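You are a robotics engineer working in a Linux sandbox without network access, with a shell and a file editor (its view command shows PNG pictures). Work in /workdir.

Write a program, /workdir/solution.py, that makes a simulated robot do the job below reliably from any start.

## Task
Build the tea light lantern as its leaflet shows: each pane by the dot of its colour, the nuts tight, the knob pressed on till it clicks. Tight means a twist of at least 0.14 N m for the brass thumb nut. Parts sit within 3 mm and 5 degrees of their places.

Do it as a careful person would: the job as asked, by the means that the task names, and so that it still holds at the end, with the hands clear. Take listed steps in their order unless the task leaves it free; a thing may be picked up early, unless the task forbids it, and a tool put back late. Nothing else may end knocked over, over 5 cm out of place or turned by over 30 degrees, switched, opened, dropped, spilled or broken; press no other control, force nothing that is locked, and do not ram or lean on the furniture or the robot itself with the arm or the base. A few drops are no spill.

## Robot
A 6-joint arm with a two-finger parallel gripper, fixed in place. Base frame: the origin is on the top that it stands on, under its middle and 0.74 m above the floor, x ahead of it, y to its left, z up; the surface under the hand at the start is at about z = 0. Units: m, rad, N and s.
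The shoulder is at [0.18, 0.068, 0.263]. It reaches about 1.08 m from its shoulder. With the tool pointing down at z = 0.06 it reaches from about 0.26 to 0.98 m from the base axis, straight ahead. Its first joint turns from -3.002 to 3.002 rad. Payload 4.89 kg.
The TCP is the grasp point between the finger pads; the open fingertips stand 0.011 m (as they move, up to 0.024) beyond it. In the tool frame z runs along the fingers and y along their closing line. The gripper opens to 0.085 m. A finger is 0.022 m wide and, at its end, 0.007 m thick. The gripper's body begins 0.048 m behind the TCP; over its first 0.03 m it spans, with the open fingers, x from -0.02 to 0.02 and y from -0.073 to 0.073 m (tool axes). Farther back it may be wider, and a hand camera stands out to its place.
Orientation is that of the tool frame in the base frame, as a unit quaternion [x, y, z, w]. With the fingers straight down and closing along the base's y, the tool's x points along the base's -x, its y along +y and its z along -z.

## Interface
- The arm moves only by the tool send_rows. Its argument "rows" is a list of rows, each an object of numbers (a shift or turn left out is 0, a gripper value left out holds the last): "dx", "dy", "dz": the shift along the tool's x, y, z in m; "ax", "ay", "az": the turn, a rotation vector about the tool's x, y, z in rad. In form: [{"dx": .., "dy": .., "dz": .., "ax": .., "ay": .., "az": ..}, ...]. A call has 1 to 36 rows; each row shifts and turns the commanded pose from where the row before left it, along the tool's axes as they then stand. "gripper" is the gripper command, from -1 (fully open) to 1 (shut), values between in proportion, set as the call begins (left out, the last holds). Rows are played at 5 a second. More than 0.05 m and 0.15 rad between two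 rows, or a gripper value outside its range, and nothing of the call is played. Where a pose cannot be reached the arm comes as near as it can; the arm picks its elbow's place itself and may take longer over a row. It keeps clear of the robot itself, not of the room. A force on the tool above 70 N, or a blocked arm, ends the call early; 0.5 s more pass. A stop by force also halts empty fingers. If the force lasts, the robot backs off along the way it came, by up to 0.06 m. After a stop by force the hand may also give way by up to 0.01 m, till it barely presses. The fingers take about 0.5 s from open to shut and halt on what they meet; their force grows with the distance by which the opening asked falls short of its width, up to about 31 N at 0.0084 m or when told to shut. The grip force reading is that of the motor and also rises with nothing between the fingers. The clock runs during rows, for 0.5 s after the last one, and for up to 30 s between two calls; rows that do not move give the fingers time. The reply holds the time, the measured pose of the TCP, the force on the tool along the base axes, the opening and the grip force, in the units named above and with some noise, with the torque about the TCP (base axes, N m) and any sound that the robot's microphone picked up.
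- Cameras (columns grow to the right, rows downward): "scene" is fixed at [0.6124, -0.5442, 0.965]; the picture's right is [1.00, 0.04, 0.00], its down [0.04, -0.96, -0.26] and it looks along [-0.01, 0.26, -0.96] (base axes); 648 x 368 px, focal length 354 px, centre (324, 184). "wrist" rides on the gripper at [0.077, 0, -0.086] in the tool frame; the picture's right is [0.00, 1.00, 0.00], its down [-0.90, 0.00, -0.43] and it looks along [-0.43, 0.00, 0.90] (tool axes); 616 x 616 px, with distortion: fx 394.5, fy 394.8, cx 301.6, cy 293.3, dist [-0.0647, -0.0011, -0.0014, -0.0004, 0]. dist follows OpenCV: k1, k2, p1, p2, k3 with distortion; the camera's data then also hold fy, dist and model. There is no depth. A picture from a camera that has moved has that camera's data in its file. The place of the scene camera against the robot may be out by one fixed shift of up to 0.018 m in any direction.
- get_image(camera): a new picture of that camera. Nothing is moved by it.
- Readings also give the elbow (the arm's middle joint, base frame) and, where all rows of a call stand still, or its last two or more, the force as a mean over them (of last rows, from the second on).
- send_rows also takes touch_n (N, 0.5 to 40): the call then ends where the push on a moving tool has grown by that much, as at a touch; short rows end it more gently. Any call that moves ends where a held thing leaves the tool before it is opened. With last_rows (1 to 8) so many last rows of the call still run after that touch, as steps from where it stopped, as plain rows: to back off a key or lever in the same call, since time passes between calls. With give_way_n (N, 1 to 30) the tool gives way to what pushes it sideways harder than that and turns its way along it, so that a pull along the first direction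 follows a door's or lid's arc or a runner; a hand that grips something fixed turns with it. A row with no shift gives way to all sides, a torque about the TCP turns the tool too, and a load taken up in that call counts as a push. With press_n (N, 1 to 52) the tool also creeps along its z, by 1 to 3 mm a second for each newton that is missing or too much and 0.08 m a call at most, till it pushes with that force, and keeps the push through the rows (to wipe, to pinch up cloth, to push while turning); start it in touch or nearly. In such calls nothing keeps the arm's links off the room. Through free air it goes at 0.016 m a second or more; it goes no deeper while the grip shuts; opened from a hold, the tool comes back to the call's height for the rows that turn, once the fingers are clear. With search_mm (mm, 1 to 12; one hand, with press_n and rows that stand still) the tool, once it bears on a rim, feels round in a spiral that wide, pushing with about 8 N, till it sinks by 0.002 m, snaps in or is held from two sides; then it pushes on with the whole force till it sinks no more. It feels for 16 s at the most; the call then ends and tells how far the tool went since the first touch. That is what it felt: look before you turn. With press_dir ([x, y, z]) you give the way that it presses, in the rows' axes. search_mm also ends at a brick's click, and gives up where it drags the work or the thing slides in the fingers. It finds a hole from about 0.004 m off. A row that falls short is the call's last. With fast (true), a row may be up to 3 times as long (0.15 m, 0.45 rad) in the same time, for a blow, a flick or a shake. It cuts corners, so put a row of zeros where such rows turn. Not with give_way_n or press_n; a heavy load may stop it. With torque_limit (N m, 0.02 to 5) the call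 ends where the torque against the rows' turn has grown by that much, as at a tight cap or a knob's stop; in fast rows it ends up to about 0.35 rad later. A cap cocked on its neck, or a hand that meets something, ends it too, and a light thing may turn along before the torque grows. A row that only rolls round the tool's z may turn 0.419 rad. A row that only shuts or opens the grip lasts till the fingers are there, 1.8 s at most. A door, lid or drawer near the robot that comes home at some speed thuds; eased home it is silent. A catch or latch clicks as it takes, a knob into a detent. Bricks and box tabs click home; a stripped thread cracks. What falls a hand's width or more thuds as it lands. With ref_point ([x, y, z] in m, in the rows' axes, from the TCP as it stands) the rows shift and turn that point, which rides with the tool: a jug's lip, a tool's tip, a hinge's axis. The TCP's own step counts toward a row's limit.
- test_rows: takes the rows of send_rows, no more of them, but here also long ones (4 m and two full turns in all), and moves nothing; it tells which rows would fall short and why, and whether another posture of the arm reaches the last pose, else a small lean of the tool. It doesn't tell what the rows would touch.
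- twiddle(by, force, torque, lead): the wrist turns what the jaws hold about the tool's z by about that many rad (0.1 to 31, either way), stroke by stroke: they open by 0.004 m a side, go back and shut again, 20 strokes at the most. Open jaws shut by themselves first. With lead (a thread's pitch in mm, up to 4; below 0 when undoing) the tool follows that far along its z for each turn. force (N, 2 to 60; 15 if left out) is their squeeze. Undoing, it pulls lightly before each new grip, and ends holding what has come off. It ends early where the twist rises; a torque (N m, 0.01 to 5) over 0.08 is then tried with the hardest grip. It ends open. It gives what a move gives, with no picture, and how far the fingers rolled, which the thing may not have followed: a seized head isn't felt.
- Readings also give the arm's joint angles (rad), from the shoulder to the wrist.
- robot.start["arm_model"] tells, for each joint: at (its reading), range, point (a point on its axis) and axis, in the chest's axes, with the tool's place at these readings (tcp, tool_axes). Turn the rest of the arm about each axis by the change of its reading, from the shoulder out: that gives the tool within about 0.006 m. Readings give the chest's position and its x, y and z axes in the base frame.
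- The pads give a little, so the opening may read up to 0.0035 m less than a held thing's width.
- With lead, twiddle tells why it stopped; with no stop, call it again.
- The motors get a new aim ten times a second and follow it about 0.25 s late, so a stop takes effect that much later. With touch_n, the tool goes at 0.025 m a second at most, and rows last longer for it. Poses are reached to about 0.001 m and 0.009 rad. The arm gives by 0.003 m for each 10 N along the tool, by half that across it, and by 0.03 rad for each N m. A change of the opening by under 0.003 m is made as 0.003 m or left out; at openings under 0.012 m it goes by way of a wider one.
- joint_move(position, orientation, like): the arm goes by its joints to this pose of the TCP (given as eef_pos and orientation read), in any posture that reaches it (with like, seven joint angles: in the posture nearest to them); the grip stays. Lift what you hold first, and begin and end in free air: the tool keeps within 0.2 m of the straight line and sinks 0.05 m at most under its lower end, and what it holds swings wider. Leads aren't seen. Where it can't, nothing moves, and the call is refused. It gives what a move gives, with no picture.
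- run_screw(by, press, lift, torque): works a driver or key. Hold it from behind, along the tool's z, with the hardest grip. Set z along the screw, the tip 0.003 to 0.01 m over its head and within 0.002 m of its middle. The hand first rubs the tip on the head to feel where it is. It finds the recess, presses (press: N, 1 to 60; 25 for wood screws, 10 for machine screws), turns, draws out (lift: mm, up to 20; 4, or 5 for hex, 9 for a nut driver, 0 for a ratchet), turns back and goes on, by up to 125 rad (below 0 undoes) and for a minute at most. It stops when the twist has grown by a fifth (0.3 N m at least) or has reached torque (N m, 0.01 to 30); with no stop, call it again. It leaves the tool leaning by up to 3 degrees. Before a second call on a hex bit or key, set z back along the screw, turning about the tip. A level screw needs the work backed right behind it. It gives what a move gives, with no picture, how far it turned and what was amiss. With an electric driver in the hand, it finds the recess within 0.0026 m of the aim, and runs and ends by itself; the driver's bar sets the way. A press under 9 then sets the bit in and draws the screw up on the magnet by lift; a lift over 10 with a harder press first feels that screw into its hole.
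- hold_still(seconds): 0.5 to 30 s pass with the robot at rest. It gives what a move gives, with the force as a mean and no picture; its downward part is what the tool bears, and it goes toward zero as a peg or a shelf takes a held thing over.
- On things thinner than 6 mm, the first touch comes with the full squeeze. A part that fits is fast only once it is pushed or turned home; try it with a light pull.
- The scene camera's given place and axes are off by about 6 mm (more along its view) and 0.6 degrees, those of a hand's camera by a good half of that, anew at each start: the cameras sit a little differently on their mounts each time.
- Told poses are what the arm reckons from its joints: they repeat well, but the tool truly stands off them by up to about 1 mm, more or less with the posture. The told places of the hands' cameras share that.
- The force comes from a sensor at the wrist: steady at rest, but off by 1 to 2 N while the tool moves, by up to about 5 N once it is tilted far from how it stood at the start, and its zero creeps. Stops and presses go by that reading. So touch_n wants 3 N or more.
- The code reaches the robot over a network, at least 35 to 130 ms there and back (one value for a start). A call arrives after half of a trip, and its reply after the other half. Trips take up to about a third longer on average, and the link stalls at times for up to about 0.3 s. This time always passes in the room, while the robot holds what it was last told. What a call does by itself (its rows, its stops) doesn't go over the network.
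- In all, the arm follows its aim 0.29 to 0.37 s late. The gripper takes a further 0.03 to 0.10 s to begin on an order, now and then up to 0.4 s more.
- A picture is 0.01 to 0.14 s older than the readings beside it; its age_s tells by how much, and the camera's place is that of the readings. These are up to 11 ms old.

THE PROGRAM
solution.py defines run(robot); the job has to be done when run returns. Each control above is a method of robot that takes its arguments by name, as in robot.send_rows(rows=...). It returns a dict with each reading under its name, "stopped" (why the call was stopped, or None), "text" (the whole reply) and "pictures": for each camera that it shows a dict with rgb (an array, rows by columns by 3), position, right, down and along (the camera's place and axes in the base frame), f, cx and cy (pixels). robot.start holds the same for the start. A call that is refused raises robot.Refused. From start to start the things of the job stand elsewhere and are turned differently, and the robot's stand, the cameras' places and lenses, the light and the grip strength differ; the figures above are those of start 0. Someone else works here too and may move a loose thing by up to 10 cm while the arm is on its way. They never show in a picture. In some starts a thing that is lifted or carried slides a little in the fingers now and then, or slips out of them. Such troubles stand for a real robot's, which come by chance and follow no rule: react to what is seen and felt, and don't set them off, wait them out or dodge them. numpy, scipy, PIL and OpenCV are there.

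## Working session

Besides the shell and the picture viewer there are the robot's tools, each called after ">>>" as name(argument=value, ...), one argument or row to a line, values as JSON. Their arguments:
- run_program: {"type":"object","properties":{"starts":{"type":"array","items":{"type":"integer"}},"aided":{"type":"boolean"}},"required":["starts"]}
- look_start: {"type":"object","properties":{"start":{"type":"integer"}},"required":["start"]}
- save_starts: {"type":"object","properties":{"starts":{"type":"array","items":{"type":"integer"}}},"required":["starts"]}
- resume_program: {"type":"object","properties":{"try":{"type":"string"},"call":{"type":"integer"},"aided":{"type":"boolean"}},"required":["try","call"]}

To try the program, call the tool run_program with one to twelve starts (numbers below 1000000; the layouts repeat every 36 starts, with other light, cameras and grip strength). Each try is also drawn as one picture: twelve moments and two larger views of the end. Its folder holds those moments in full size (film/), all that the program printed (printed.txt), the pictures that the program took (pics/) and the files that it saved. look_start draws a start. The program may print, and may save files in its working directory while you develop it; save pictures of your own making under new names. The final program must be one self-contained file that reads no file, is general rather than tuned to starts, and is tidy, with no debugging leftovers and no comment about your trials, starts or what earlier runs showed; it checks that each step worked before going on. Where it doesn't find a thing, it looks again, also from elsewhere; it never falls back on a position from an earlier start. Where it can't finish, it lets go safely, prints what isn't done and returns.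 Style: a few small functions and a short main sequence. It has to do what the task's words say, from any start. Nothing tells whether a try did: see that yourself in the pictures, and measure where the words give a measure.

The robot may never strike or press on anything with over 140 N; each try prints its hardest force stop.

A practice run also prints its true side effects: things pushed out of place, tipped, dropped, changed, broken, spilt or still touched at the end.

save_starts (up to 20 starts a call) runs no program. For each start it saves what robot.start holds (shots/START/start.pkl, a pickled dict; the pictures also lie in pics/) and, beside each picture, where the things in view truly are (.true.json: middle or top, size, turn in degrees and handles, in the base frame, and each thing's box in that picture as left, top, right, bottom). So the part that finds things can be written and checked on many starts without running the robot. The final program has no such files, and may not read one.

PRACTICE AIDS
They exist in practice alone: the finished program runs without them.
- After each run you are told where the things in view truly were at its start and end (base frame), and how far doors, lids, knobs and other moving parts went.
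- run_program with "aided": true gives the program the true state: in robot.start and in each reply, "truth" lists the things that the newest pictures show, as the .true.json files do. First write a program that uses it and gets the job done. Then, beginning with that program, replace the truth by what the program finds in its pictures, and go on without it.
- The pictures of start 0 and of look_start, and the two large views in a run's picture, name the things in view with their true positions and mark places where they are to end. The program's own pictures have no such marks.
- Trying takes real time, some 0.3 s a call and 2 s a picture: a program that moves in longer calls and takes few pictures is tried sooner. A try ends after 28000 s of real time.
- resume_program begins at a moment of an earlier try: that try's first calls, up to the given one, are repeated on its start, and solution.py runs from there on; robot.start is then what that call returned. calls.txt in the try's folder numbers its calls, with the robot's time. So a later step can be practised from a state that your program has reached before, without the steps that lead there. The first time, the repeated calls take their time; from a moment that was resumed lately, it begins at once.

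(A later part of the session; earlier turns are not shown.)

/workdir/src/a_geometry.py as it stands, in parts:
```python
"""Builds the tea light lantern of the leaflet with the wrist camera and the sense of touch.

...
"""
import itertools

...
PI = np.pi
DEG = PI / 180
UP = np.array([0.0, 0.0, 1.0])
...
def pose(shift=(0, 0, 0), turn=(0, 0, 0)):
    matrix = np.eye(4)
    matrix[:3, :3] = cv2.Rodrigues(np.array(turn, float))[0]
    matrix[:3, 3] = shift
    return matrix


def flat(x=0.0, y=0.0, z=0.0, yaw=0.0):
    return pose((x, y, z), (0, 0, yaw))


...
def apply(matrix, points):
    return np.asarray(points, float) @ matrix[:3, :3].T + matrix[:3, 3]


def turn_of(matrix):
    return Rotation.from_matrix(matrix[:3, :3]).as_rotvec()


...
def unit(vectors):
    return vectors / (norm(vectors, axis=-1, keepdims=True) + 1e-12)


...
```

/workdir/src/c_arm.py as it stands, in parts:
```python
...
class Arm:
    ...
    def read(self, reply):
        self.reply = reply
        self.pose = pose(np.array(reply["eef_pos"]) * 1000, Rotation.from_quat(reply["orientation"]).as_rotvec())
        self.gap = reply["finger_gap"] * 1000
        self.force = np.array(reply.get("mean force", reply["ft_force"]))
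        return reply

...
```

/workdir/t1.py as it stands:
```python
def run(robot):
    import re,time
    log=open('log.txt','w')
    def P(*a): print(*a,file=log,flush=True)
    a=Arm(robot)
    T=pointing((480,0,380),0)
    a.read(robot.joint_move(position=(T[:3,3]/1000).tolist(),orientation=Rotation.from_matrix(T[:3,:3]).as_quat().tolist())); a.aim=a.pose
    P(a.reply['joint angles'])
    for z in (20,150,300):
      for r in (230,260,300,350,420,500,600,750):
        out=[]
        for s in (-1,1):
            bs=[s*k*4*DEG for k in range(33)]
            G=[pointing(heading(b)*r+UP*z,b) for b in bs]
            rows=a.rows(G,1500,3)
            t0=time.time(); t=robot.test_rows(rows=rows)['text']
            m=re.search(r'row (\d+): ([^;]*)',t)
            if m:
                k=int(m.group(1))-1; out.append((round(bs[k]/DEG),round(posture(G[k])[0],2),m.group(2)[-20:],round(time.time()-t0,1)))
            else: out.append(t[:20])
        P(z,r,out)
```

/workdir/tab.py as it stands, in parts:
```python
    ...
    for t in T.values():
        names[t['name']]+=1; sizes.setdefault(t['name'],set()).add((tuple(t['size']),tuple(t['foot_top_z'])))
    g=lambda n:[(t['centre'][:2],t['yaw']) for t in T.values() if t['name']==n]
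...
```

```bash
cd /workdir && cat > src/b_shapes.py <<'EOF'


# ---------------------------------------------------------------- shapes

def circle(radius, x=0, y=0, count=48):
    angles = np.arange(count) * 2 * PI / count
    return np.c_[x + radius * np.cos(angles), y + radius * np.sin(angles)]


def oblong(half_x, half_y, x=0, y=0):
    return np.array([(-1, -1), (1, -1), (1, 1), (-1, 1)]) * (half_x, half_y) + (x, y)


def edge_points(start, end, face, other_face):
    """Rows of point, direction and the normals of the two faces that meet, for each of the edges."""
    start, end, face, other_face = (np.reshape(array, (-1, 3)) for array in (start, end, face, other_face))
    counts = np.ceil(norm(end - start, axis=1) / 3.5).astype(int)
    index = np.repeat(np.arange(len(start)), counts)
    part = np.concatenate([(np.arange(count) + 0.5) / count for count in counts if count])
    span = (end - start)[index]
    return np.hstack([start[index] + part[:, None] * span, unit(span), face[index], other_face[index]])


class Body:
    """An outline that is scaled along a profile of (scale, height) pairs."""

    def __init__(self, outline, profile, x=0, y=0):
        self.centre, self.half = np.array([x, y]), np.abs(outline).max(0)
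        self.round = len(outline) > 20
        self.profile = np.array(profile, float)
        rings = np.array([np.c_[outline * scale + (x, y), np.full(len(outline), z)]
                          for scale, z in [(0, profile[0][1]), *profile, (0, profile[-1][1])]])
        beside = np.roll(rings, -1, 1)
        faces = unit(np.cross(beside[1:] - rings[:-1], rings[1:] - beside[:-1]))
        self.edges = np.vstack([
            edge_points(rings[1:-1], beside[1:-1], faces[:-1], faces[1:]),
            edge_points(rings[1:-2], rings[2:-1], faces[1:-1], np.roll(faces, 1, 1)[1:-1])])

    def distance(self, points):
        """About how far the points lie outside; hollows count as filled."""
        offset, z = np.abs(points[..., :2] - self.centre), points[..., 2]
        nearest = np.full(z.shape, np.inf)
        for (scale0, z0), (scale1, z1) in zip(self.profile, self.profile[1:]):
            if z1 > z0:
                scale = np.interp(z, (z0, z1), (scale0, scale1))
                aside = (np.hypot(offset[..., 0], offset[..., 1]) - scale * self.half[0] if self.round else
                         np.maximum(offset[..., 0] - scale * self.half[0], offset[..., 1] - scale * self.half[1]))
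                nearest = np.minimum(nearest, np.maximum(aside, np.maximum(z0 - z, z - z1)))
        return nearest


def turned(*profile, x=0, y=0):
    return Body(circle(1), profile, x, y)


def prism(outline, bottom, top):
    return Body(np.array(outline, float), [(1, bottom), (1, top)])


def mark(outline, z):
    """The edges of a hole or a dot in a level face."""
    points = np.c_[outline, np.full(len(outline), z)]
    normals = np.tile(UP, (len(points), 1))
    return edge_points(points, np.roll(points, -1, 0), normals, normals * 0)


class Shape:
    """A kind of part, standing on its origin. It looks the same again after a turn by its period."""

    def __init__(self, name, colour, bodies, marks=(), period=0.0):
        self.name, self.colour, self.bodies, self.period = name, colour, bodies, period
        self.edges = np.vstack([body.edges for body in bodies] + list(marks))
        self.radius = norm(self.edges[:, :2], axis=1).max()
        self.height = max(body.profile[:, 1].max() for body in bodies)

    def distance(self, points):
        return np.min([body.distance(points) for body in self.bodies], axis=0)

    def outline(self, eye):
        """Points and directions of the edges that face an eye."""
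        point, direction, face, other_face = np.split(self.edges, 4, axis=1)
        front, other_front = (((eye - point) * normal).sum(1) > 0 for normal in (face, other_face))
        sharp = (face * other_face).sum(1) < 0.8
        shown = (front != other_front) | (sharp & front)
        return point[shown], direction[shown]


ROD, ROD_TOP, PLATE_TOP, DOT = 48, 112, 20, 62
CORNERS = [(ROD, ROD), (-ROD, ROD), (-ROD, -ROD), (ROD, -ROD)]
SIDES = [(1, 0), (0, 1), (-1, 0), (0, -1)]
PANE_COLOURS = ("red", "yellow", "green", "blue")

BASE = Shape("base", "slate", period=PI / 2,
             bodies=[prism(oblong(72, 72), 0, PLATE_TOP)]
             + [turned((3, PLATE_TOP), (3, ROD_TOP - 1), (2, ROD_TOP), x=x, y=y) for x, y in CORNERS],
             marks=[mark(circle(6.5, DOT * x, DOT * y, 16), PLATE_TOP) for x, y in SIDES]
             + [mark(oblong(11.4, 11.4, x, y), PLATE_TOP) for x, y in CORNERS] + [mark(circle(29), PLATE_TOP)])
COASTER = Shape("coaster", "cork", [turned((28, 0), (28, 13), (23, 13), (23, 8))])
HOLDER = Shape("holder", "brass", [turned((22, 0), (22, 13), (20.5, 13), (20.5, 2))])
TEA_LIGHT = Shape("tea light", "wax", [turned((19, 0), (19, 17))])
POST = Shape("post", "walnut", period=2 * PI, marks=[mark(circle(3.6, count=16), 78)],
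             bodies=[prism([(-10, -10), (-2.25, -10), (-2.25, -4.8), (2.25, -4.8), (2.25, -10), (10, -10), (10, 10),
                            (-10, 10), (-10, 2.25), (-4.8, 2.25), (-4.8, -2.25), (-10, -2.25)], 0, 78)])
PANES = [Shape(colour + " pane", colour, [prism(oblong(42, 1.5), 0, 72)], period=PI) for colour in PANE_COLOURS]
FRAME = Shape("frame", "walnut", [prism(oblong(61, 61), 0, 10)], period=PI / 2,
              marks=[mark(circle(32.5), 10)] + [mark(circle(3.9, x, y, 16), 10) for x, y in CORNERS])
NUT = Shape("nut", "brass", [turned((7, 0), (7, 7), (11, 7.7), (11, 16), (8, 18))])
COWL = Shape("cowl", "copper", [turned((31.3, 0), (31.3, 5), (37, 5), (37, 7.5), (14, 22), (14, 40), (12.5, 42),
                                       (3, 42), (3, 50))])
KNOB = Shape("knob", "walnut", [turned((8, 0), (8, 9), (10.8, 10.6), (12, 16.5), (11, 22), (7, 25.7))])


class Thing:
    def __init__(self, shape, place):
        self.shape, self.pose = shape, place

    def distance(self, points):
        return self.shape.distance(apply(inv(self.pose), points))


def hand_boxes(gap):
    """The hand as boxes in the tool frame, each as its low and its high corner."""
    half, tip = gap / 2, fingertip(gap)
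    finger = [((-11, half, tip - 38), (11, half + 8, tip)),
              ((-14, half + 4, tip - 47), (14, half + 16, tip - 7)),
              ((-20, half / 2, -70), (20, half + 34, tip - 42))]
    mirrored = [((x0, -y1, z0), (x1, -y0, z1)) for (x0, y0, z0), (x1, y1, z1) in finger]
    return finger + mirrored + [((-20, -45, -90), (20, 45, -48))]


def fingertip(gap):
    """How far the fingertips stand beyond the grasp point."""
    return np.interp(gap, (0, 30, 60, 85), (24, 24, 19.3, 11))
EOF
cat > src/d_vision.py <<'EOF'


# ---------------------------------------------------------------- pictures

class View:
    """One picture of the wrist camera."""

    def __init__(self, picture, gap, mount):
        told = np.eye(4)
        told[:3, :3] = Rotation.from_matrix(np.c_[picture["right"], picture["down"], picture["along"]]).as_matrix()
        told[:3, 3] = np.array(picture["position"]) * 1000
        self.pose, self.gap = told @ mount, gap
        self.focus = np.array([picture["f"], picture.get("fy", picture["f"])])
        self.middle = np.array([picture["cx"], picture["cy"]])
        self.lens = picture.get("dist", np.zeros(5))
        self.image = cv2.GaussianBlur(picture["rgb"].astype(np.float32), (0, 0), 0.7)
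        self.logs = np.log(self.image + 8)
        along_x, along_y = (cv2.Sobel(self.logs, cv2.CV_32F, *order) / 8 for order in ((1, 0), (0, 1)))
        xx, yy, xy = (along_x ** 2).sum(2), (along_y ** 2).sum(2), (along_x * along_y).sum(2)
        self.grain = np.dstack([xx - yy, 2 * xy]) / (xx + yy + 0.002)[..., None]

    def cover(self, camera_in_tool):
        """Marks the pixels that the hand hides."""
        self.open = np.ones(self.image.shape[:2], np.uint8)
        for box in hand_boxes(self.gap):
            corners = self.project(apply(inv(camera_in_tool), list(itertools.product(*zip(*box)))), np.eye(4))
            cv2.fillConvexPoly(self.open, cv2.convexHull(corners.astype(np.int32)), 0)
        self.open = cv2.erode(self.open, np.ones((7, 7)), borderValue=0)

    def project(self, points, to_camera=None):
        local = apply(inv(self.pose) if to_camera is None else to_camera, points)
        x, y = (np.clip(local[..., k] / np.maximum(local[..., 2], 1), -1.5, 1.5) for k in (0, 1))
        k1, k2, p1, p2, k3 = self.lens
        square = x * x + y * y
        gain = 1 + square * (k1 + square * (k2 + square * k3))
        return np.stack([x * gain + 2 * p1 * x * y + p2 * (square + 2 * x * x),
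                         y * gain + 2 * p2 * x * y + p1 * (square + 2 * y * y)], -1) * self.focus + self.middle

    def shows(self, pixels):
        return sample(self.open, pixels, cv2.INTER_NEAREST) > 0

    def edges(self, shape, place, others=()):
        """The edges of a shape that nothing hides, in the shape's own frame."""
        eye = (inv(place) @ self.pose)[:3, 3]
        points, directions = shape.outline(eye)
        rays = points[:, None] + unit(eye - points)[:, None] * (np.arange(1, 42) ** 1.3)[:, None]
        free = self.shows(self.project(apply(place, points))) & (shape.distance(rays).min(1) > -0.15)
        rays = apply(place, rays)
        for other in others:
            near = free & (norm(rays[..., :2] - other.pose[:2, 3], axis=2).min(1) < other.shape.radius + 30)
            if near.any():
                free[near] = other.distance(rays[near]).min(1) > 0.8
        return points[free], directions[free]

    def normals(self, points, directions):
        pixels = self.project(points)
        return pixels, unit(self.project(points + 0.1 * directions) - pixels)[:, ::-1] * (1, -1)

    def agreement(self, pixels, normals):
        """How well the picture's edges run across the normals at these pixels, from -1 to 1."""
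        grain = sample(self.grain, pixels)
        return grain[..., 0] * (normals[:, 0] ** 2 - normals[:, 1] ** 2) + grain[..., 1] * 2 * normals.prod(1)

    def snap(self, pixels, normals, reach):
        """Moves each pixel along its normal onto the clearest edge; tells also which found one."""
        steps = np.arange(-reach - 1, reach + 1.1, 0.5)
        lines = pixels[:, None] + normals[:, None] * steps[:, None]
        beside = normals[:, None, ::-1] * (1, -1)
        profile = sum(sample(self.image, lines + k * beside, cv2.INTER_CUBIC) for k in (-1, 0, 1)) / 3
        slope, steps = norm(profile[:, 2:] - profile[:, :-2], axis=2), steps[1:-1]
        peaks = (slope[:, 1:-1] >= slope[:, 2:]) & (slope[:, 1:-1] >= slope[:, :-2]) & (slope[:, 1:-1] > 3)
        best = np.argmax(peaks * (slope ** 0.5 * np.exp(-0.5 * (steps / reach) ** 2))[:, 1:-1], axis=1) + 1
        left, top, right = (slope[np.arange(len(best)), best + k] for k in (-1, 0, 1))
        offset = steps[best] + 0.25 * (left - right) / np.minimum(left - 2 * top + right, -1e-6)
        return pixels + normals * offset[:, None], peaks.any(1)


def sample(image, pixels, method=cv2.INTER_LINEAR):
    shape = pixels.shape[:-1]
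    if not pixels.size:
        return np.zeros(shape + image.shape[2:])
    values = cv2.remap(image, pixels.reshape(-1, shape[-1], 2).astype(np.float32), None, method)
    return values.reshape(shape + image.shape[2:])


def match(views, shape, place, reach, yaws=(0.0,), others=()):
    """Slides a shape about on its level; gives the pose at which its edges fit best, and how well."""
    steps = np.arange(-reach, reach + 0.1, max(0.7, reach / 16))
    shifts = np.array(list(itertools.product(steps, steps)))
    best = (-1.0, place)
    for yaw in yaws:
        trial = flat(*place[:3, 3], yaw) @ flat(*-place[:3, 3]) @ place
        total, count = np.zeros(len(shifts)), 30
        for view in views:
            points, directions = view.edges(shape, trial, others)
            points = apply(trial, points)
            pixels, normals = view.normals(points, directions @ trial[:3, :3].T)
            drift = np.array([view.project(points + axis) - pixels for axis in np.eye(3)[:2]])
            total += view.agreement(pixels + np.tensordot(shifts, drift, 1), normals).sum(1)
            count += len(points)
        if total.max() / count > best[0]:
            best = (total.max() / count, flat(*shifts[total.argmax()]) @ trial)
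    return best[1], best[0]


def fit_edges(views, shape, to_camera, spread, others=(), reaches=(3, 2, 1.5)):
    """The small changes that lay a shape's edges onto the pictures' edges.

    to_camera(changes, view) is the shape's pose in that camera; spread tells how large each change may be.
    """
    changes = np.zeros(len(spread))
    for reach in reaches:
        pairs = []
        for view in views:
            place = view.pose @ to_camera(changes, view)
            points, directions = view.edges(shape, place, others)
            pixels, normals = view.normals(apply(place, points), directions @ place[:3, :3].T)
            pixels, found = view.snap(pixels, normals, reach)
            pairs.append((view, points[found], pixels[found], normals[found]))

        def misses(values):
            across = np.concatenate([((view.project(points, to_camera(values, view)) - pixels) * normals).sum(1)
                                     for view, points, pixels, normals in pairs])
            scale = max(0.4, reach / 5)
            return np.r_[np.sign(across) * np.sqrt(np.log1p((across / scale) ** 2)), values / spread]

        changes = least_squares(misses, changes, x_scale=spread, max_nfev=12).x
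    return changes


def refine(views, shape, place, spread, others=(), reaches=(3, 2, 1.5)):
    """Fits a pose to a fraction of a pixel; spread bounds the shifts and turns along the shape's axes."""
    free = np.nonzero(spread)[0]

    def moved(changes):
        values = np.zeros(6)
        values[free] = changes
        return place @ pose(values[:3], values[3:])

    return moved(fit_edges(views, shape, lambda changes, view: inv(view.pose) @ moved(changes),
                           np.array(spread)[free], others, reaches))


def calibrate(views, base):
    """Fits the base and the camera's seat on the hand to pictures from all round the base."""
    def to_camera(changes, view):
        return inv(view.pose @ pose(changes[:3], changes[3:6])) @ base @ pose(changes[6:9], changes[9:])

    spread = np.array([5, 5, 5, 0.02, 0.02, 0.02, 10, 10, 0.3, 0.001, 0.001, 0.1])
    changes = fit_edges(views, BASE, to_camera, spread, reaches=(12, 8, 5, 3, 2, 1.5))
    return pose(changes[:3], changes[3:6]), base @ pose(changes[6:9], changes[9:])
EOF
cat > dev.py <<'EOF'
"""offline helpers"""
import glob,json,pickle,time,os,sys
_src=''.join(open(f).read() for f in sorted(glob.glob('/workdir/src/*.py')))
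exec(compile(_src,'sol','exec'))
np.set_printoptions(precision=2,suppress=True,linewidth=200)
CAM=np.eye(4); CAM[:3,:3]=np.c_[(0,1,0),(-0.9026,0,-0.4305),(-0.4305,0,0.9026)]; CAM[:3,3]=(76,0.8,-86.9)
def pic(f):
    P=json.load(open(f[:-4]+'.json')); P['rgb']=cv2.imread(f)[:,:,::-1].copy(); return P
def mkview(P,gap=85,mount=np.eye(4)):
    v=View(P,gap,mount); v.cover(CAM@mount); v.rgb=P['rgb']; return v
def truth(k):
    out={}
    for c in ('scene','wrist'):
        for t in json.load(open(f'/workdir/shots/{k%36}/pics/000_{c}.true.json'))['things']:
            out[(t['name'],tuple(t['centre']))]=t
    res=[]
    for t in out.values():
        n=t['name']; S=[s for s in [BASE,COASTER,HOLDER,TEA_LIGHT,POST,FRAME,NUT,COWL,KNOB]+PANES if s.name in n]
        if not S: continue
        res.append(Thing(S[0],flat(t['centre'][0]*1000,t['centre'][1]*1000,t['foot_top_z'][0]*1000,t['yaw']*DEG)))
    return res
def overlay(v,things,z=2,box=None,others=True,size=None):
    pts=[v.project(apply(t.pose,v.edges(t.shape,t.pose,[o for o in things if o is not t] if others else [])[0])) for t in things]
    p=np.vstack(pts) if pts else np.zeros((0,2))
    lo,hi=(np.array([0,0]),np.array([616,616]))
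    if box is not None:
        q=v.project(apply(box.pose,box.shape.edges[:,:3])); c=(q.min(0)+q.max(0))/2; h=int(min(308,max(q.max(0)-q.min(0))/2+12))
        lo=np.clip(c-h,0,616-2*h).astype(int); hi=lo+2*h
    if size: z=size/(hi[0]-lo[0])
    im=v.rgb[:,:,::-1].copy()
    cs,_=cv2.findContours(v.open,cv2.RETR_LIST,cv2.CHAIN_APPROX_NONE); cv2.drawContours(im,cs,-1,(0,0,255),1)
    s=int(round((hi[0]-lo[0])*z)); im=cv2.resize(im[lo[1]:hi[1],lo[0]:hi[0]],(s,s),interpolation=cv2.INTER_CUBIC if z>1 else cv2.INTER_AREA)
    for q in (p-lo+.5)*z-.5: cv2.circle(im,tuple(np.round(q*16).astype(int).tolist()),14,(255,255,0),-1,cv2.LINE_AA,4)
    return im
def sheet(ims,cols,out='/workdir/v/a.png'):
    ims=list(ims)
    while len(ims)%cols: ims.append(ims[0]*0)
    cv2.imwrite(out,np.vstack([np.hstack(ims[i:i+cols]) for i in range(0,len(ims),cols)]))
STARTS=[2,4,7,9,13,14,15,17,19,32,33]
def wrists(k): return [pic(f) for f in sorted(glob.glob(f'/workdir/runs/009_start{k}/pics/*wrist.png'))[-12:]]
EOF
cat > e1.py <<'EOF'
from dev import *
M={}
for k in STARTS:
    P=wrists(k); T=truth(k); b=[t for t in T if t.shape is BASE][0]
    t0=time.time(); V=[mkview(p) for p in P[1:6]]; t1=time.time()
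    mount,base=calibrate(V,b.pose@flat(3,-2,0,0.02)); t2=time.time()
    V=[mkview(p,85,mount) for p in P[1:6]]
    per=[inv(base)@refine([v],BASE,base,(5,5,5,0,0,.1)) for v in V]
    print(k,mount[:3,3],turn_of(mount)*1000,(base-b.pose)[:3,3],turn_of(base)[:2]*0,'rms',np.std([p[:3,3] for p in per],0),'score',round(match(V,BASE,base,0)[1],2),round(t1-t0,2),round(t2-t1,2))
    M[k]=(mount,base)
pickle.dump(M,open('mounts.pkl','wb'))
k=33; V=[mkview(p,85,M[k][0]) for p in wrists(k)]
sheet([overlay(V[i],truth(k),z=1.4) for i in (2,7)],2)
EOF
python e1.py
```

```text
2 [-1.25 -2.4  -5.07] [ 1.83 -1.13 -2.12] [0.03 0.61 0.31] [-0. -0.] rms [0.11 0.12 0.17] score 0.68 0.16 0.98
4 [ 2.92  0.4  -2.92] [3.23 6.28 0.79] [-0.45 -0.97  0.08] [-0. -0.] rms [0.14 0.14 0.24] score 0.68 0.12 1.03
7 [-0.98 -2.65  0.56] [ 2.43  7.38 -4.49] [ 0.71 -0.66  1.32] [-0. -0.] rms [0.13 0.18 0.25] score 0.68 0.12 1.0
9 [ 0.45 -1.34 -3.2 ] [-5.05  1.95 -3.95] [-0.12 -0.47  1.06] [ 0. -0.] rms [0.07 0.22 0.28] score 0.67 0.12 0.91
13 [ 0.45 -0.38  1.12] [-5.09  0.86 -4.64] [-0.14 -0.26 -0.19] [-0. -0.] rms [0.16 0.17 0.27] score 0.69 0.11 0.95
14 [-0.49  2.05  2.88] [ 21.45 -18.98 -27.65] [ 0.09  0.31 -0.72] [ 0. -0.] rms [0.43 0.3  0.58] score 0.4 0.12 1.03
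15 [ 0.13  1.04 -3.57] [ 2.51 -2.09 -7.77] [-0.28 -0.1  -0.25] [-0.  0.] rms [0.16 0.1  0.26] score 0.69 0.12 0.96
17 [ 1.11  1.3  -1.95] [ 1.69 -6.15  6.34] [-0.33 -0.6  -0.06] [-0.  0.] rms [0.09 0.16 0.21] score 0.68 0.13 1.02
19 [-0.37 -1.36 -3.21] [ 3.22 -2.89 -1.42] [ 0.37 -0.02 -0.33] [-0.  0.] rms [0.18 0.11 0.31] score 0.69 0.12 0.92
32 [-2.13 -0.29  7.97] [-0.05  0.65 -4.15] [ 0.35 -0.69  0.27] [-0. -0.] rms [0.13 0.13 0.24] score 0.69 0.12 0.96
33 [-5.07 -1.17  0.53] [ -1.86   0.86 -12.39] [-0.4  -0.58  0.52] [-0.  0.] rms [0.1  0.09 0.17] score 0.68 0.13 1.03
```

View /workdir/v/a.png

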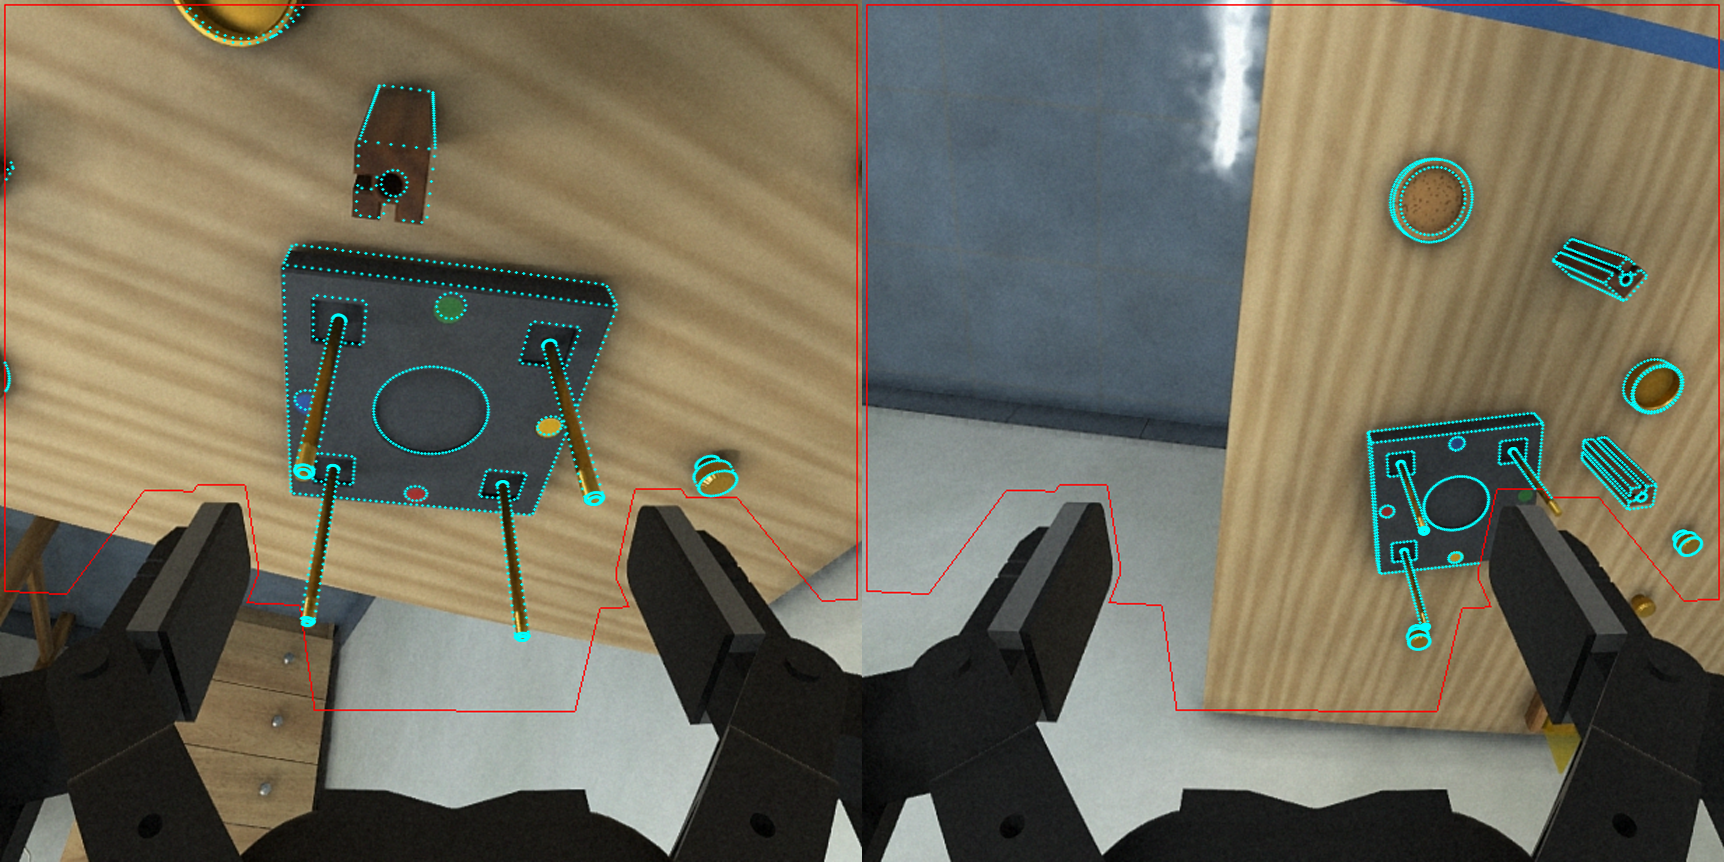

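```bash
cd /workdir && cat > e2.py <<'EOF'
from dev import *
M=pickle.load(open('mounts.pkl','rb'))
from collections import defaultdict
D=defaultdict(list); rng=np.random.default_rng(0)
def feat(l): return np.stack([l.mean(-1),l[...,0]-l[...,1],l[...,1]-l[...,2]],-1)
for k in STARTS:
    if k==14: continue
    T=truth(k); base=M[k][1]; V=[mkview(p,85,M[k][0]) for p in wrists(k)]
    ring=apply(base,np.c_[np.vstack([circle(r) for r in (115,135,155)]),np.zeros(144)])
    per=[]
    for v in V:
        p=v.project(ring); ok=v.shows(p)
        per.append(np.median(feat(sample(v.logs,p[ok])),0) if ok.sum()>30 else np.full(3,np.nan))
    ref=np.nanmedian(per,0); print(k,ref,np.nanstd(per,0))
    for v in V:
        F=feat(v.logs)-ref.astype(np.float32)
        def add(name,pts,place):
            p=v.project(apply(place,pts)); ok=v.shows(p)
            if ok.any(): D[name].append(sample(F,p[ok]))
        g=rng.uniform(-280,280,(600,3))*[1,1,0]; gw=apply(base,g); pp=v.project(gw); ok=np.ones(600,bool)
        for t in T:
            q=v.project(apply(t.pose,t.shape.edges[:,:3])); ok&=~((pp>q.min(0)-4)&(pp<q.max(0)+4)).all(1)
        add('table',g[ok&(norm(g,axis=1)<170)],base)
        for t in T:
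            if t.shape is BASE:
                add('slate',np.c_[circle(40),np.full(48,20)],base)
                for x,y in SIDES: add('dots',np.c_[circle(3,62*x,62*y,6),np.full(6,20)],base)
                continue
            pts=rng.uniform(-1,1,(4000,3))*[t.shape.radius,t.shape.radius,t.shape.height]
            if t.shape in PANES: pts=np.c_[rng.uniform(-36,36,60),np.zeros(60),rng.uniform(25,66,60)]
            else: pts=pts[t.shape.distance(pts)<-2][:60]
            if t.shape is FRAME: pts=pts[norm(pts[:,:2],axis=1)>40]
            add(t.shape.name,pts,t.pose)
D={k:np.vstack(v) for k,v in D.items()}; pickle.dump(D,open('cols.pkl','wb'))
for n,a in D.items(): print('%12s'%n,len(a),*[np.percentile(a[:,i],[5,25,50,75,95]) for i in range(3)])
ims=[]
for n,a in D.items():
    im=np.full((300,300,3),255,np.uint8)
    for nn,aa,c in (('t',D['table'],(190,190,190)),(n,a,None)):
        for f in aa[rng.permutation(len(aa))[:2500]]:
            col=c or tuple(int(x) for x in cv2.applyColorMap(np.uint8([[np.clip((f[0]+1.6)/2.2*255,0,255)]]),cv2.COLORMAP_JET)[0,0])
            cv2.circle(im,(int(150+f[1]*120),int(170-f[2]*100)),1,col,-1)
    cv2.line(im,(150,0),(150,300),(0,0,0)); cv2.line(im,(0,170),(300,170),(0,0,0)); cv2.putText(im,n,(5,15),0,.6,(0,0,0)); ims.append(im)
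sheet(ims,5)
EOF
python e2.py
```

```text
2 [4.97 0.11 0.24] [0.06 0.   0.  ]
4 [4.79 0.12 0.29] [0.08 0.   0.01]
7 [4.79 0.11 0.24] [0.07 0.01 0.01]
9 [4.82 0.1  0.26] [0.07 0.   0.01]
13 [4.85 0.14 0.28] [0.07 0.   0.01]
15 [4.9  0.09 0.24] [0.04 0.   0.01]
17 [4.81 0.16 0.28] [0.07 0.   0.01]
19 [4.88 0.16 0.31] [0.06 0.   0.01]
32 [4.84 0.13 0.26] [0.07 0.   0.01]
33 [4.93 0.12 0.29] [0.07 0.01 0.01]
       table 6403 [-0.29 -0.09  0.03  0.13  0.25] [-0.02 -0.01 -0.    0.01  0.03] [-0.03 -0.02 -0.    0.02  0.03]
       slate 5195 [-0.86 -0.74 -0.64 -0.57 -0.49] [-0.21 -0.2  -0.19 -0.19 -0.17] [-0.34 -0.33 -0.32 -0.31 -0.29]
        dots 2543 [-0.72 -0.55 -0.43 -0.28 -0.06] [-0.79 -0.62  0.06  0.47  0.88] [-0.84 -0.74 -0.13  0.51  0.91]
     coaster 3884 [-0.58 -0.3  -0.18 -0.08  0.03] [0.12 0.13 0.14 0.14 0.16] [0.12 0.14 0.15 0.16 0.2 ]
   tea light 4531 [-0.35  0.14  0.32  0.44  0.53] [-0.13 -0.13 -0.13 -0.12 -0.01] [-0.19 -0.18 -0.17 -0.15 -0.  ]
        post 13622 [-1.8  -1.11 -0.92 -0.72 -0.45] [0.12 0.17 0.21 0.25 0.3 ] [-0.08  0.    0.06  0.11  0.17]
    red pane 1597 [-1.32 -1.07 -0.83 -0.64 -0.14] [0.13 0.4  0.62 0.89 1.22] [-0.23 -0.14  0.22  0.27  0.32]
 yellow pane 1619 [-0.86 -0.65 -0.52 -0.35 -0.05] [-0.09  0.07  0.12  0.18  0.23] [0.05 0.41 0.64 0.92 1.44]
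  green pane 1512 [-1.26 -1.06 -0.84 -0.71 -0.12] [-0.82 -0.52 -0.27 -0.13 -0.02] [-0.1   0.34  0.45  0.6   0.8 ]
   blue pane 1453 [-0.94 -0.75 -0.64 -0.51 -0.17] [-0.24 -0.09  0.03  0.1   0.14] [-0.91 -0.58 -0.44 -0.34 -0.23]
       frame 1665 [-0.89 -0.71 -0.61 -0.53 -0.41] [0.15 0.18 0.19 0.21 0.23] [-0.06 -0.02  0.    0.03  0.07]
        cowl 4323 [-1.29 -0.68 -0.5  -0.36  0.1 ] [0.31 0.35 0.36 0.39 0.62] [0.17 0.2  0.22 0.25 0.5 ]
         nut 10049 [-0.79 -0.41 -0.31 -0.18  0.13] [0.02 0.09 0.1  0.11 0.23] [0.41 0.6  0.66 0.69 0.91]
      holder 3169 [-1.13 -0.74 -0.53 -0.32  0.37] [-0.04  0.12  0.14  0.17  0.3 ] [0.43 0.66 0.7  0.78 1.28]
```

View /workdir/v/a.png

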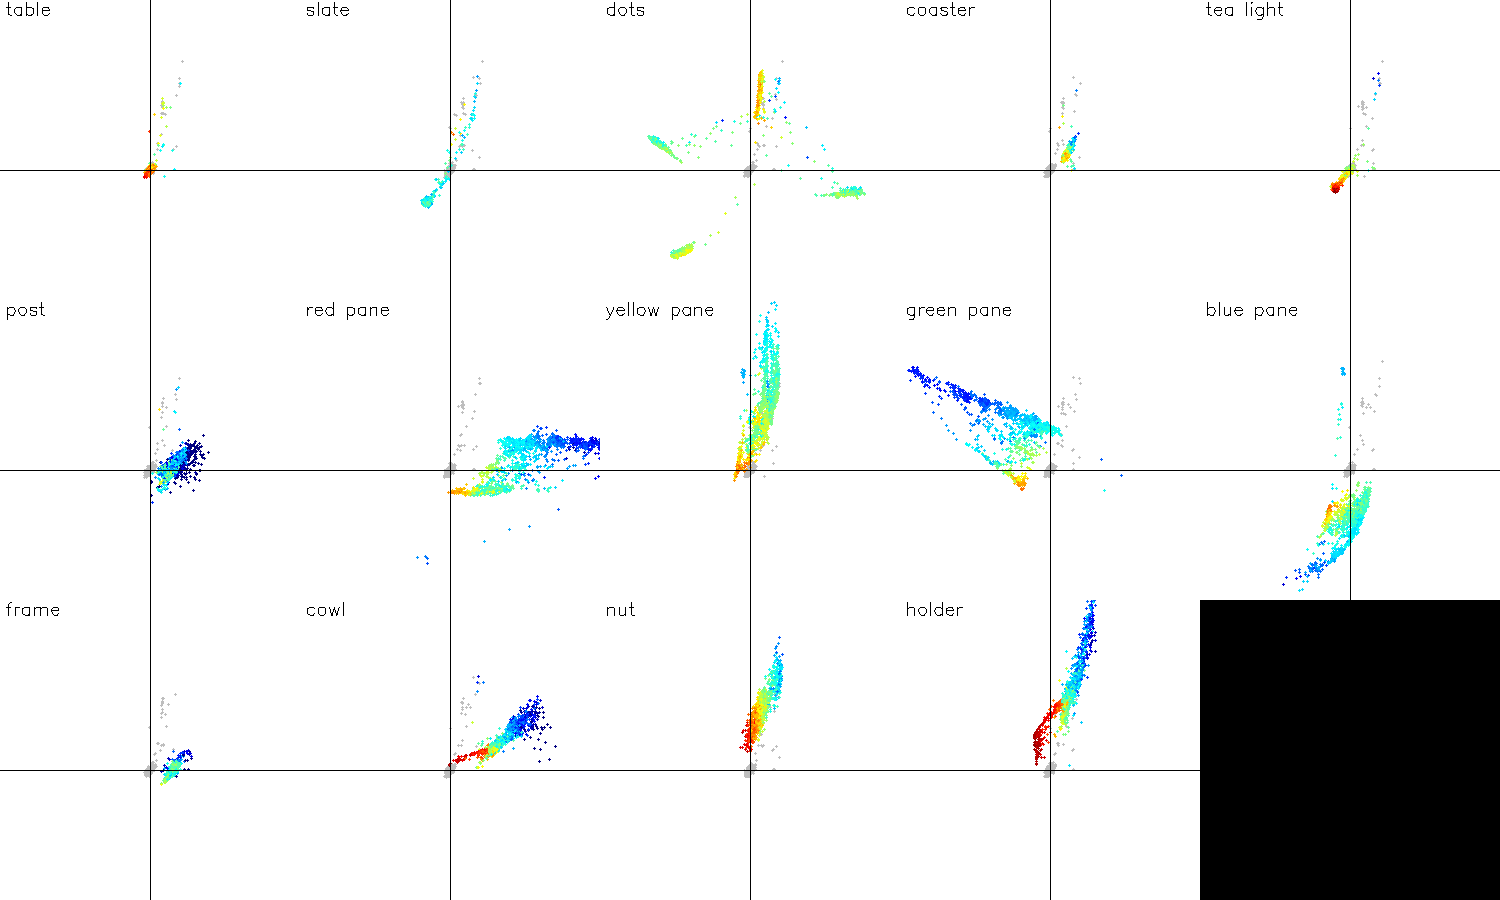

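```bash
cd /workdir && python - <<'EOF'
import re
s=open('src/b_shapes.py').read()
a=s.index('def edge_points'); b=s.index('class Body')
s=s[:a]+'''def edge_points(start, end, face, other_face):
    """Evenly spaced rows of point, direction and the normals of the two faces that meet there."""
    start, end, face, other_face = (np.reshape(array, (-1, 3)) for array in (start, end, face, other_face))
    ends = np.cumsum(norm(end - start, axis=1))
    stations = np.arange(0.9, ends[-1], 2.1)
    index = np.searchsorted(ends, stations)
    direction = unit(end - start)[index]
    points = end[index] - direction * (ends[index] - stations)[:, None]
    return np.hstack([points, direction, face[index], other_face[index]])


'''+s[b:]
s=s.replace('''        self.height = max(body.profile[:, 1].max() for body in bodies)
''','''        self.height = bodies[0].profile[:, 1].max()
''')
a=s.index('def hand_boxes'); b=s.index('def fingertip')
s=s[:a]+'''def block(corners, x_from, x_to, spacing):
    """Points all through a four-cornered figure in the tool's y and z that is drawn out along its x."""
    a, b, c, d = np.array(corners, float)
    xs, across, along = (np.linspace(0, 1, int(length / spacing) + 2)
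                         for length in (x_to - x_from, norm(b - a), norm(d - a)))
    figure = [(a + (b - a) * u) * (1 - v) + (d + (c - d) * u) * v for u in across for v in along]
    return np.array([(x_from + (x_to - x_from) * x, *point) for x in xs for point in figure])


@functools.cache
def fingers(gap):
    """The convex pieces of the fingers and the palm as points in the tool frame."""
    half, tip = gap / 2, fingertip(gap)
    finger = [block([(half, tip), (half + 8, tip), (half + 8, tip - 38), (half, tip - 38)], -11, 11, 5),
              block([(half + 8, tip - 4), (half + 15, tip - 9), (half + 17, tip - 47), (half, tip - 38)], -11, 11, 6),
              block([(half, tip - 39), (half + 36, tip - 47), (half / 2 + 54, -72), (14, -62)], -19, 19, 8)]
    return finger + [piece * (1, -1, 1) for piece in finger] + [block(oblong(40, 20, 0, -72), -20, 20, 8)]


HAND_BODY = np.vstack([block(oblong(42, 50, 0, -138), -42, 42, 20), block(oblong(22, 25, 0, -104), 56, 106, 12),
                       block(oblong(22, 23, 0, -92), -76, -38, 12)])


'''+s[b:]
open('src/b_shapes.py','w').write(s)
s=open('src/a_geometry.py').read().replace('import itertools','import functools\nimport itertools'); open('src/a_geometry.py','w').write(s)

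s=open('src/d_vision.py').read()
s=s.replace('''        for box in hand_boxes(self.gap):
            corners = self.project(apply(inv(camera_in_tool), list(itertools.product(*zip(*box)))), np.eye(4))
''','''        for piece in fingers(round(self.gap)):
            corners = self.project(piece, inv(camera_in_tool))
''')
s=s.replace('''def fit_edges(views, shape, to_camera, spread, others=(), reaches=(3, 2, 1.5)):''','''def fit_edges(views, shape, to_camera, changes, spread, others=(), reaches=(3, 2, 1.5)):''').replace('''    changes = np.zeros(len(spread))
    for reach in reaches:''','''    for reach in reaches:''')
s=s.replace('''                           np.array(spread)[free], others, reaches))''','''                           np.zeros(len(free)), np.array(spread)[free], others, reaches))''')
a=s.index('    spread = np.array([5, 5, 5')
s=s[:a]+'''    def misses(changes):
        return np.r_[np.ravel([view.project(plate, to_camera(changes, view)) - pixels
                               for view, pixels in zip(views, seen)]), changes / spread]

    spread = np.array([5, 5, 5, 0.02, 0.02, 0.02, 10, 10, 0.3, 0.001, 0.001, 0.1])
    plate = np.c_[CORNERS, np.full(4, PLATE_TOP)]
    seen = [view.project(apply(match([view], BASE, base, 32, np.arange(-6, 7, 1.5) * DEG)[0], plate)) for view in views]
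    rough = least_squares(misses, np.zeros(12), x_scale=spread, loss="cauchy", f_scale=4).x
    changes = fit_edges(views, BASE, to_camera, rough, spread, reaches=(8, 5, 3, 2, 1.5))
    return pose(changes[:3], changes[3:6]), base @ pose(changes[6:9], changes[9:])


# ---------------------------------------------------------------- finding things

# Hue in degrees, saturation and brightness of each material, all taken against the table's wood.
COLOURS = {"table": ((-180, 180), (0, 0.075), (-1.2, 0.7)),
           "slate": ((-140, -100), (0.25, 0.55), (-2.0, -0.2)),
           "wax": ((-150, -105), (0.13, 0.3), (-0.1, 2)),
           "cork": ((36, 62), (0.14, 0.32), (-0.8, 0.3)),
           "walnut": ((-35, 36), (0.11, 0.42), (-3, -0.3)),
           "copper": ((15, 45), (0.33, 1.0), (-3, 2)),
           "brass": ((66, 115), (0.25, 3), (-3, 2)),
           "red": ((-35, 24), (0.36, 3), (-3, 2)),
           "yellow": ((68, 98), (0.25, 3), (-3, 2)),
           "green": ((98, 205), (0.22, 3), (-3, 0)),
           "blue": ((-116, -55), (0.22, 3), (-3, 0))}
DOT_TONES = {"red": (0.75, -0.2), "yellow": (0.06, 0.75), "green": (-0.65, 0.25), "blue": (-0.57, -0.8)}
WOOD = np.array([4.85, 0.12, 0.27])


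def colour_share(views, colour, points):
    """At each point, the share of the pictures showing it that have this colour there, and their number."""
    hits, count = 0.0, 0
    for view in views:
        pixels = view.project(points)
        shown = view.shows(pixels)
        hits, count = hits + sample(view.mask(colour), pixels) * shown, count + shown
    return hits / np.maximum(count, 1), count


def spots(views, shape, centre, span, level, most):
    """The likeliest places for a shape, going by its colour alone."""
    steps = np.arange(-span, span, 2.5)
    grid = np.dstack([*np.meshgrid(centre[0] + steps, centre[1] + steps), np.full((len(steps),) * 2, level)])
    heights = {max(shape.height * 0.9, shape.height - 9), shape.height * 0.45}
    filled = np.prod([colour_share(views, shape.colour, grid + UP * z)[0] for z in heights], axis=0)
    size = shape.radius / 2.5 * (0.3 if shape in PANES else 0.5)
    peaks = cv2.GaussianBlur(filled, (0, 0), size) - cv2.GaussianBlur(filled, (0, 0), size * 2)
    found = []
    while len(found) < most and peaks.max() > 0.025:
        spot = grid[np.unravel_index(peaks.argmax(), peaks.shape)]
        near = norm(grid - spot, axis=2) < shape.radius * 1.3
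        found.append(np.average(grid[near], 0, np.maximum(peaks[near] - 0.5 * peaks.max(), 0)))
        peaks[norm(grid - found[-1], axis=2) < shape.radius * 1.5] = 0
    return found


def facing(views, point, most=3):
    """The pictures that show a point best."""
    showing = [view for view in views if view.shows(view.project(point + np.c_[oblong(8, 8), np.zeros(4)])).all()]
    return sorted(showing, key=lambda view: norm(view.pose[:3, 3] - point))[:most]


def search(views, shape, place, reach, others=()):
    """The best fit of a shape near a place, however it is turned, and how well it fits."""
    step = 3.5 / norm(shape.bodies[0].half)
    if shape.period:
        place, _ = match(views, shape, place, reach, np.arange(0, min(shape.period, PI), step), others)
        reach = 3
        if shape is POST:
            place, _ = match(views, shape, place, reach, np.arange(-step / 2, PI / 2, step / 4), others)
            place, _ = match(views, shape, place, 1, np.arange(4) * PI / 2, others)
    place, _ = match(views, shape, place, reach, np.arange(-2, 3) * step / 4 if shape.period else (0,), others)
    place = refine(views, shape, place, (3, 3, 0, 0.05 * (shape in PANES), 0, 0.1 * bool(shape.period)), others)
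    return place, match(views, shape, place, 0, others=others)[1]
'''
s=s.replace('''    def __init__(self, picture, gap, mount):''','''    def __init__(self, picture, gap, mount, wood):''')
s=s.replace('''        self.logs = np.log(self.image + 8)
        along_x, along_y = (cv2.Sobel(self.logs,''','''        logs = np.log(self.image + 8)
        self.tones = np.dstack([logs.mean(2), -np.diff(logs)]) - wood.astype(np.float32)
        self.masks = {}
        along_x, along_y = (cv2.Sobel(logs,''')
s=s.replace('''    def project(self, points''','''    def mask(self, colour):
        if colour not in self.masks:
            (hue_from, hue_to), (pale, strong), (dark, bright) = COLOURS[colour]
            light, red, yellow = cv2.split(self.tones)
            strength, hue = cv2.cartToPolar(red, yellow, angleInDegrees=True)
            self.masks[colour] = np.float32(((hue - hue_from) % 360 <= hue_to - hue_from) & (pale <= strength)
                                            & (strength < strong) & (dark < light) & (light < bright))
        return self.masks[colour]

    def project(self, points''')
open('src/d_vision.py','w').write(s)
s=open('dev.py').read()
s=s.replace("def mkview(P,gap=85,mount=np.eye(4)):\n    v=View(P,gap,mount)","def mkview(P,gap=85,mount=np.eye(4),wood=WOOD):\n    v=View(P,gap,mount,wood)")
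open('dev.py','w').write(s)
EOF
cat > e1.py <<'EOF'
from dev import *
M={}
for k in STARTS:
    P=wrists(k); T=truth(k); b=[t for t in T if t.shape is BASE][0]
    t0=time.time(); v=mkview(P[0]); c=v.pose[:3,3]+v.pose[:3,2]*500
    R=[search([v],BASE,flat(*s),20) for s in spots([v],BASE,c,600,0,3)]
    print([(np.round(p[:2,3]-b.pose[:2,3]),round(s,2)) for p,s in R],round(time.time()-t0,1))
    b0=max(R,key=lambda r:r[1])[0]
    V=[mkview(p) for p in P[1:6]]; t1=time.time()
    mount,base=calibrate(V,b0); t2=time.time()
    V=[mkview(p,85,mount) for p in P[1:6]]
    per=[inv(base)@refine([v],BASE,base,(5,5,5,0,0,.1)) for v in V]
    ring=apply(base,np.c_[np.vstack([circle(r) for r in (115,135,155)]),np.zeros(144)])
    wood=WOOD+np.median(np.vstack([sample(v.tones,v.project(ring))[v.shows(v.project(ring))] for v in V]),0)
    print(k,mount[:3,3],turn_of(mount)*1000,(base-b.pose)[:3,3],'rms',np.std([p[:3,3] for p in per],0),'score',round(match(V,BASE,base,0)[1],2),round(t2-t1,2),wood)
    M[k]=(mount,base,wood)
pickle.dump(M,open('mounts.pkl','wb'))
EOF
python e1.py
```

```text
[(array([ 5., -1.]), np.float64(0.74)), (array([-258., -337.]), np.float64(0.13)), (array([ 155., -465.]), np.float64(0.07))] 3.7
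2 [-1.27 -2.3  -5.08] [ 2.07 -1.04 -2.32] [0.04 0.62 0.51] rms [0.15 0.18 0.32] score 0.8 2.12 [4.95 0.11 0.23]
[(array([-2., -8.]), np.float64(0.76)), (array([330., 378.]), np.float64(0.25))] 2.4
4 [ 2.86  0.49 -2.89] [3.4  6.49 0.74] [-0.41 -0.95  0.28] rms [0.18 0.17 0.33] score 0.79 2.14 [4.79 0.12 0.29]
[(array([-4.,  2.]), np.float64(0.32)), (array([382., 323.]), np.float64(0.08)), (array([ 56., 570.]), np.float64(0.03))] 3.7
7 [-0.61 -2.69  0.6 ] [ 2.13  6.18 -2.3 ] [ 0.74 -0.64  1.58] rms [0.21 0.14 0.3 ] score 0.8 1.96 [4.77 0.11 0.23]
[(array([ 0., -4.]), np.float64(0.76)), (array([-429.,  152.]), np.float64(0.12))] 2.7
9 [ 0.54 -1.18 -3.24] [-4.51  1.65 -3.45] [-0.13 -0.47  1.19] rms [0.09 0.24 0.35] score 0.79 2.02 [4.75 0.09 0.25]
[(array([-3., -0.]), np.float64(0.76)), (array([-262., -198.]), np.float64(0.15))] 2.8
13 [ 0.49 -0.19  1.11] [-4.57  0.76 -3.98] [-0.15 -0.25  0.04] rms [0.19 0.19 0.29] score 0.8 2.11 [4.85 0.14 0.27]
[(array([ 7., -3.]), np.float64(0.78)), (array([-399.,   14.]), np.float64(0.09))] 2.8
14 [-7.29 -4.52  3.46] [-0.54  3.4  -2.21] [ 0.3   0.12 -0.46] rms [0.12 0.15 0.36] score 0.81 2.09 [4.84 0.11 0.26]
[(array([ 0., -0.]), np.float64(0.76)), (array([-437., -251.]), np.float64(0.12))] 2.7
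15 [ 0.38  1.04 -3.56] [ 2.4  -2.98 -6.66] [-0.25 -0.1   0.03] rms [0.21 0.13 0.42] score 0.81 1.97 [4.84 0.09 0.24]
[(array([0., 2.]), np.float64(0.75))] 1.6
17 [ 0.65  1.27 -1.76] [ 1.6  -4.6   3.15] [-0.29 -0.56  0.09] rms [0.21 0.15 0.35] score 0.79 2.13 [4.8  0.15 0.28]
[(array([5., 1.]), np.float64(0.77)), (array([-281.,  -85.]), np.float64(0.1))] 2.6
19 [-0.12 -1.41 -3.31] [ 2.81 -3.73  0.09] [ 0.38 -0.01  0.07] rms [0.22 0.12 0.44] score 0.81 2.07 [4.87 0.16 0.3 ]
[(array([ 1., -1.]), np.float64(0.73)), (array([357., 411.]), np.float64(0.16))] 2.4
32 [-1.98 -0.27  8.01] [-0.06  0.14 -2.91] [ 0.36 -0.71  0.46] rms [0.16 0.14 0.34] score 0.81 2.13 [4.83 0.13 0.26]
[(array([1., 3.]), np.float64(0.76)), (array([-301.,  -75.]), np.float64(0.12))] 3.0
33 [-4.61 -1.17  0.52] [ -1.89  -0.76 -10.68] [-0.4  -0.56  0.69] rms [0.09 0.12 0.25] score 0.79 1.96 [4.91 0.12 0.28]
```

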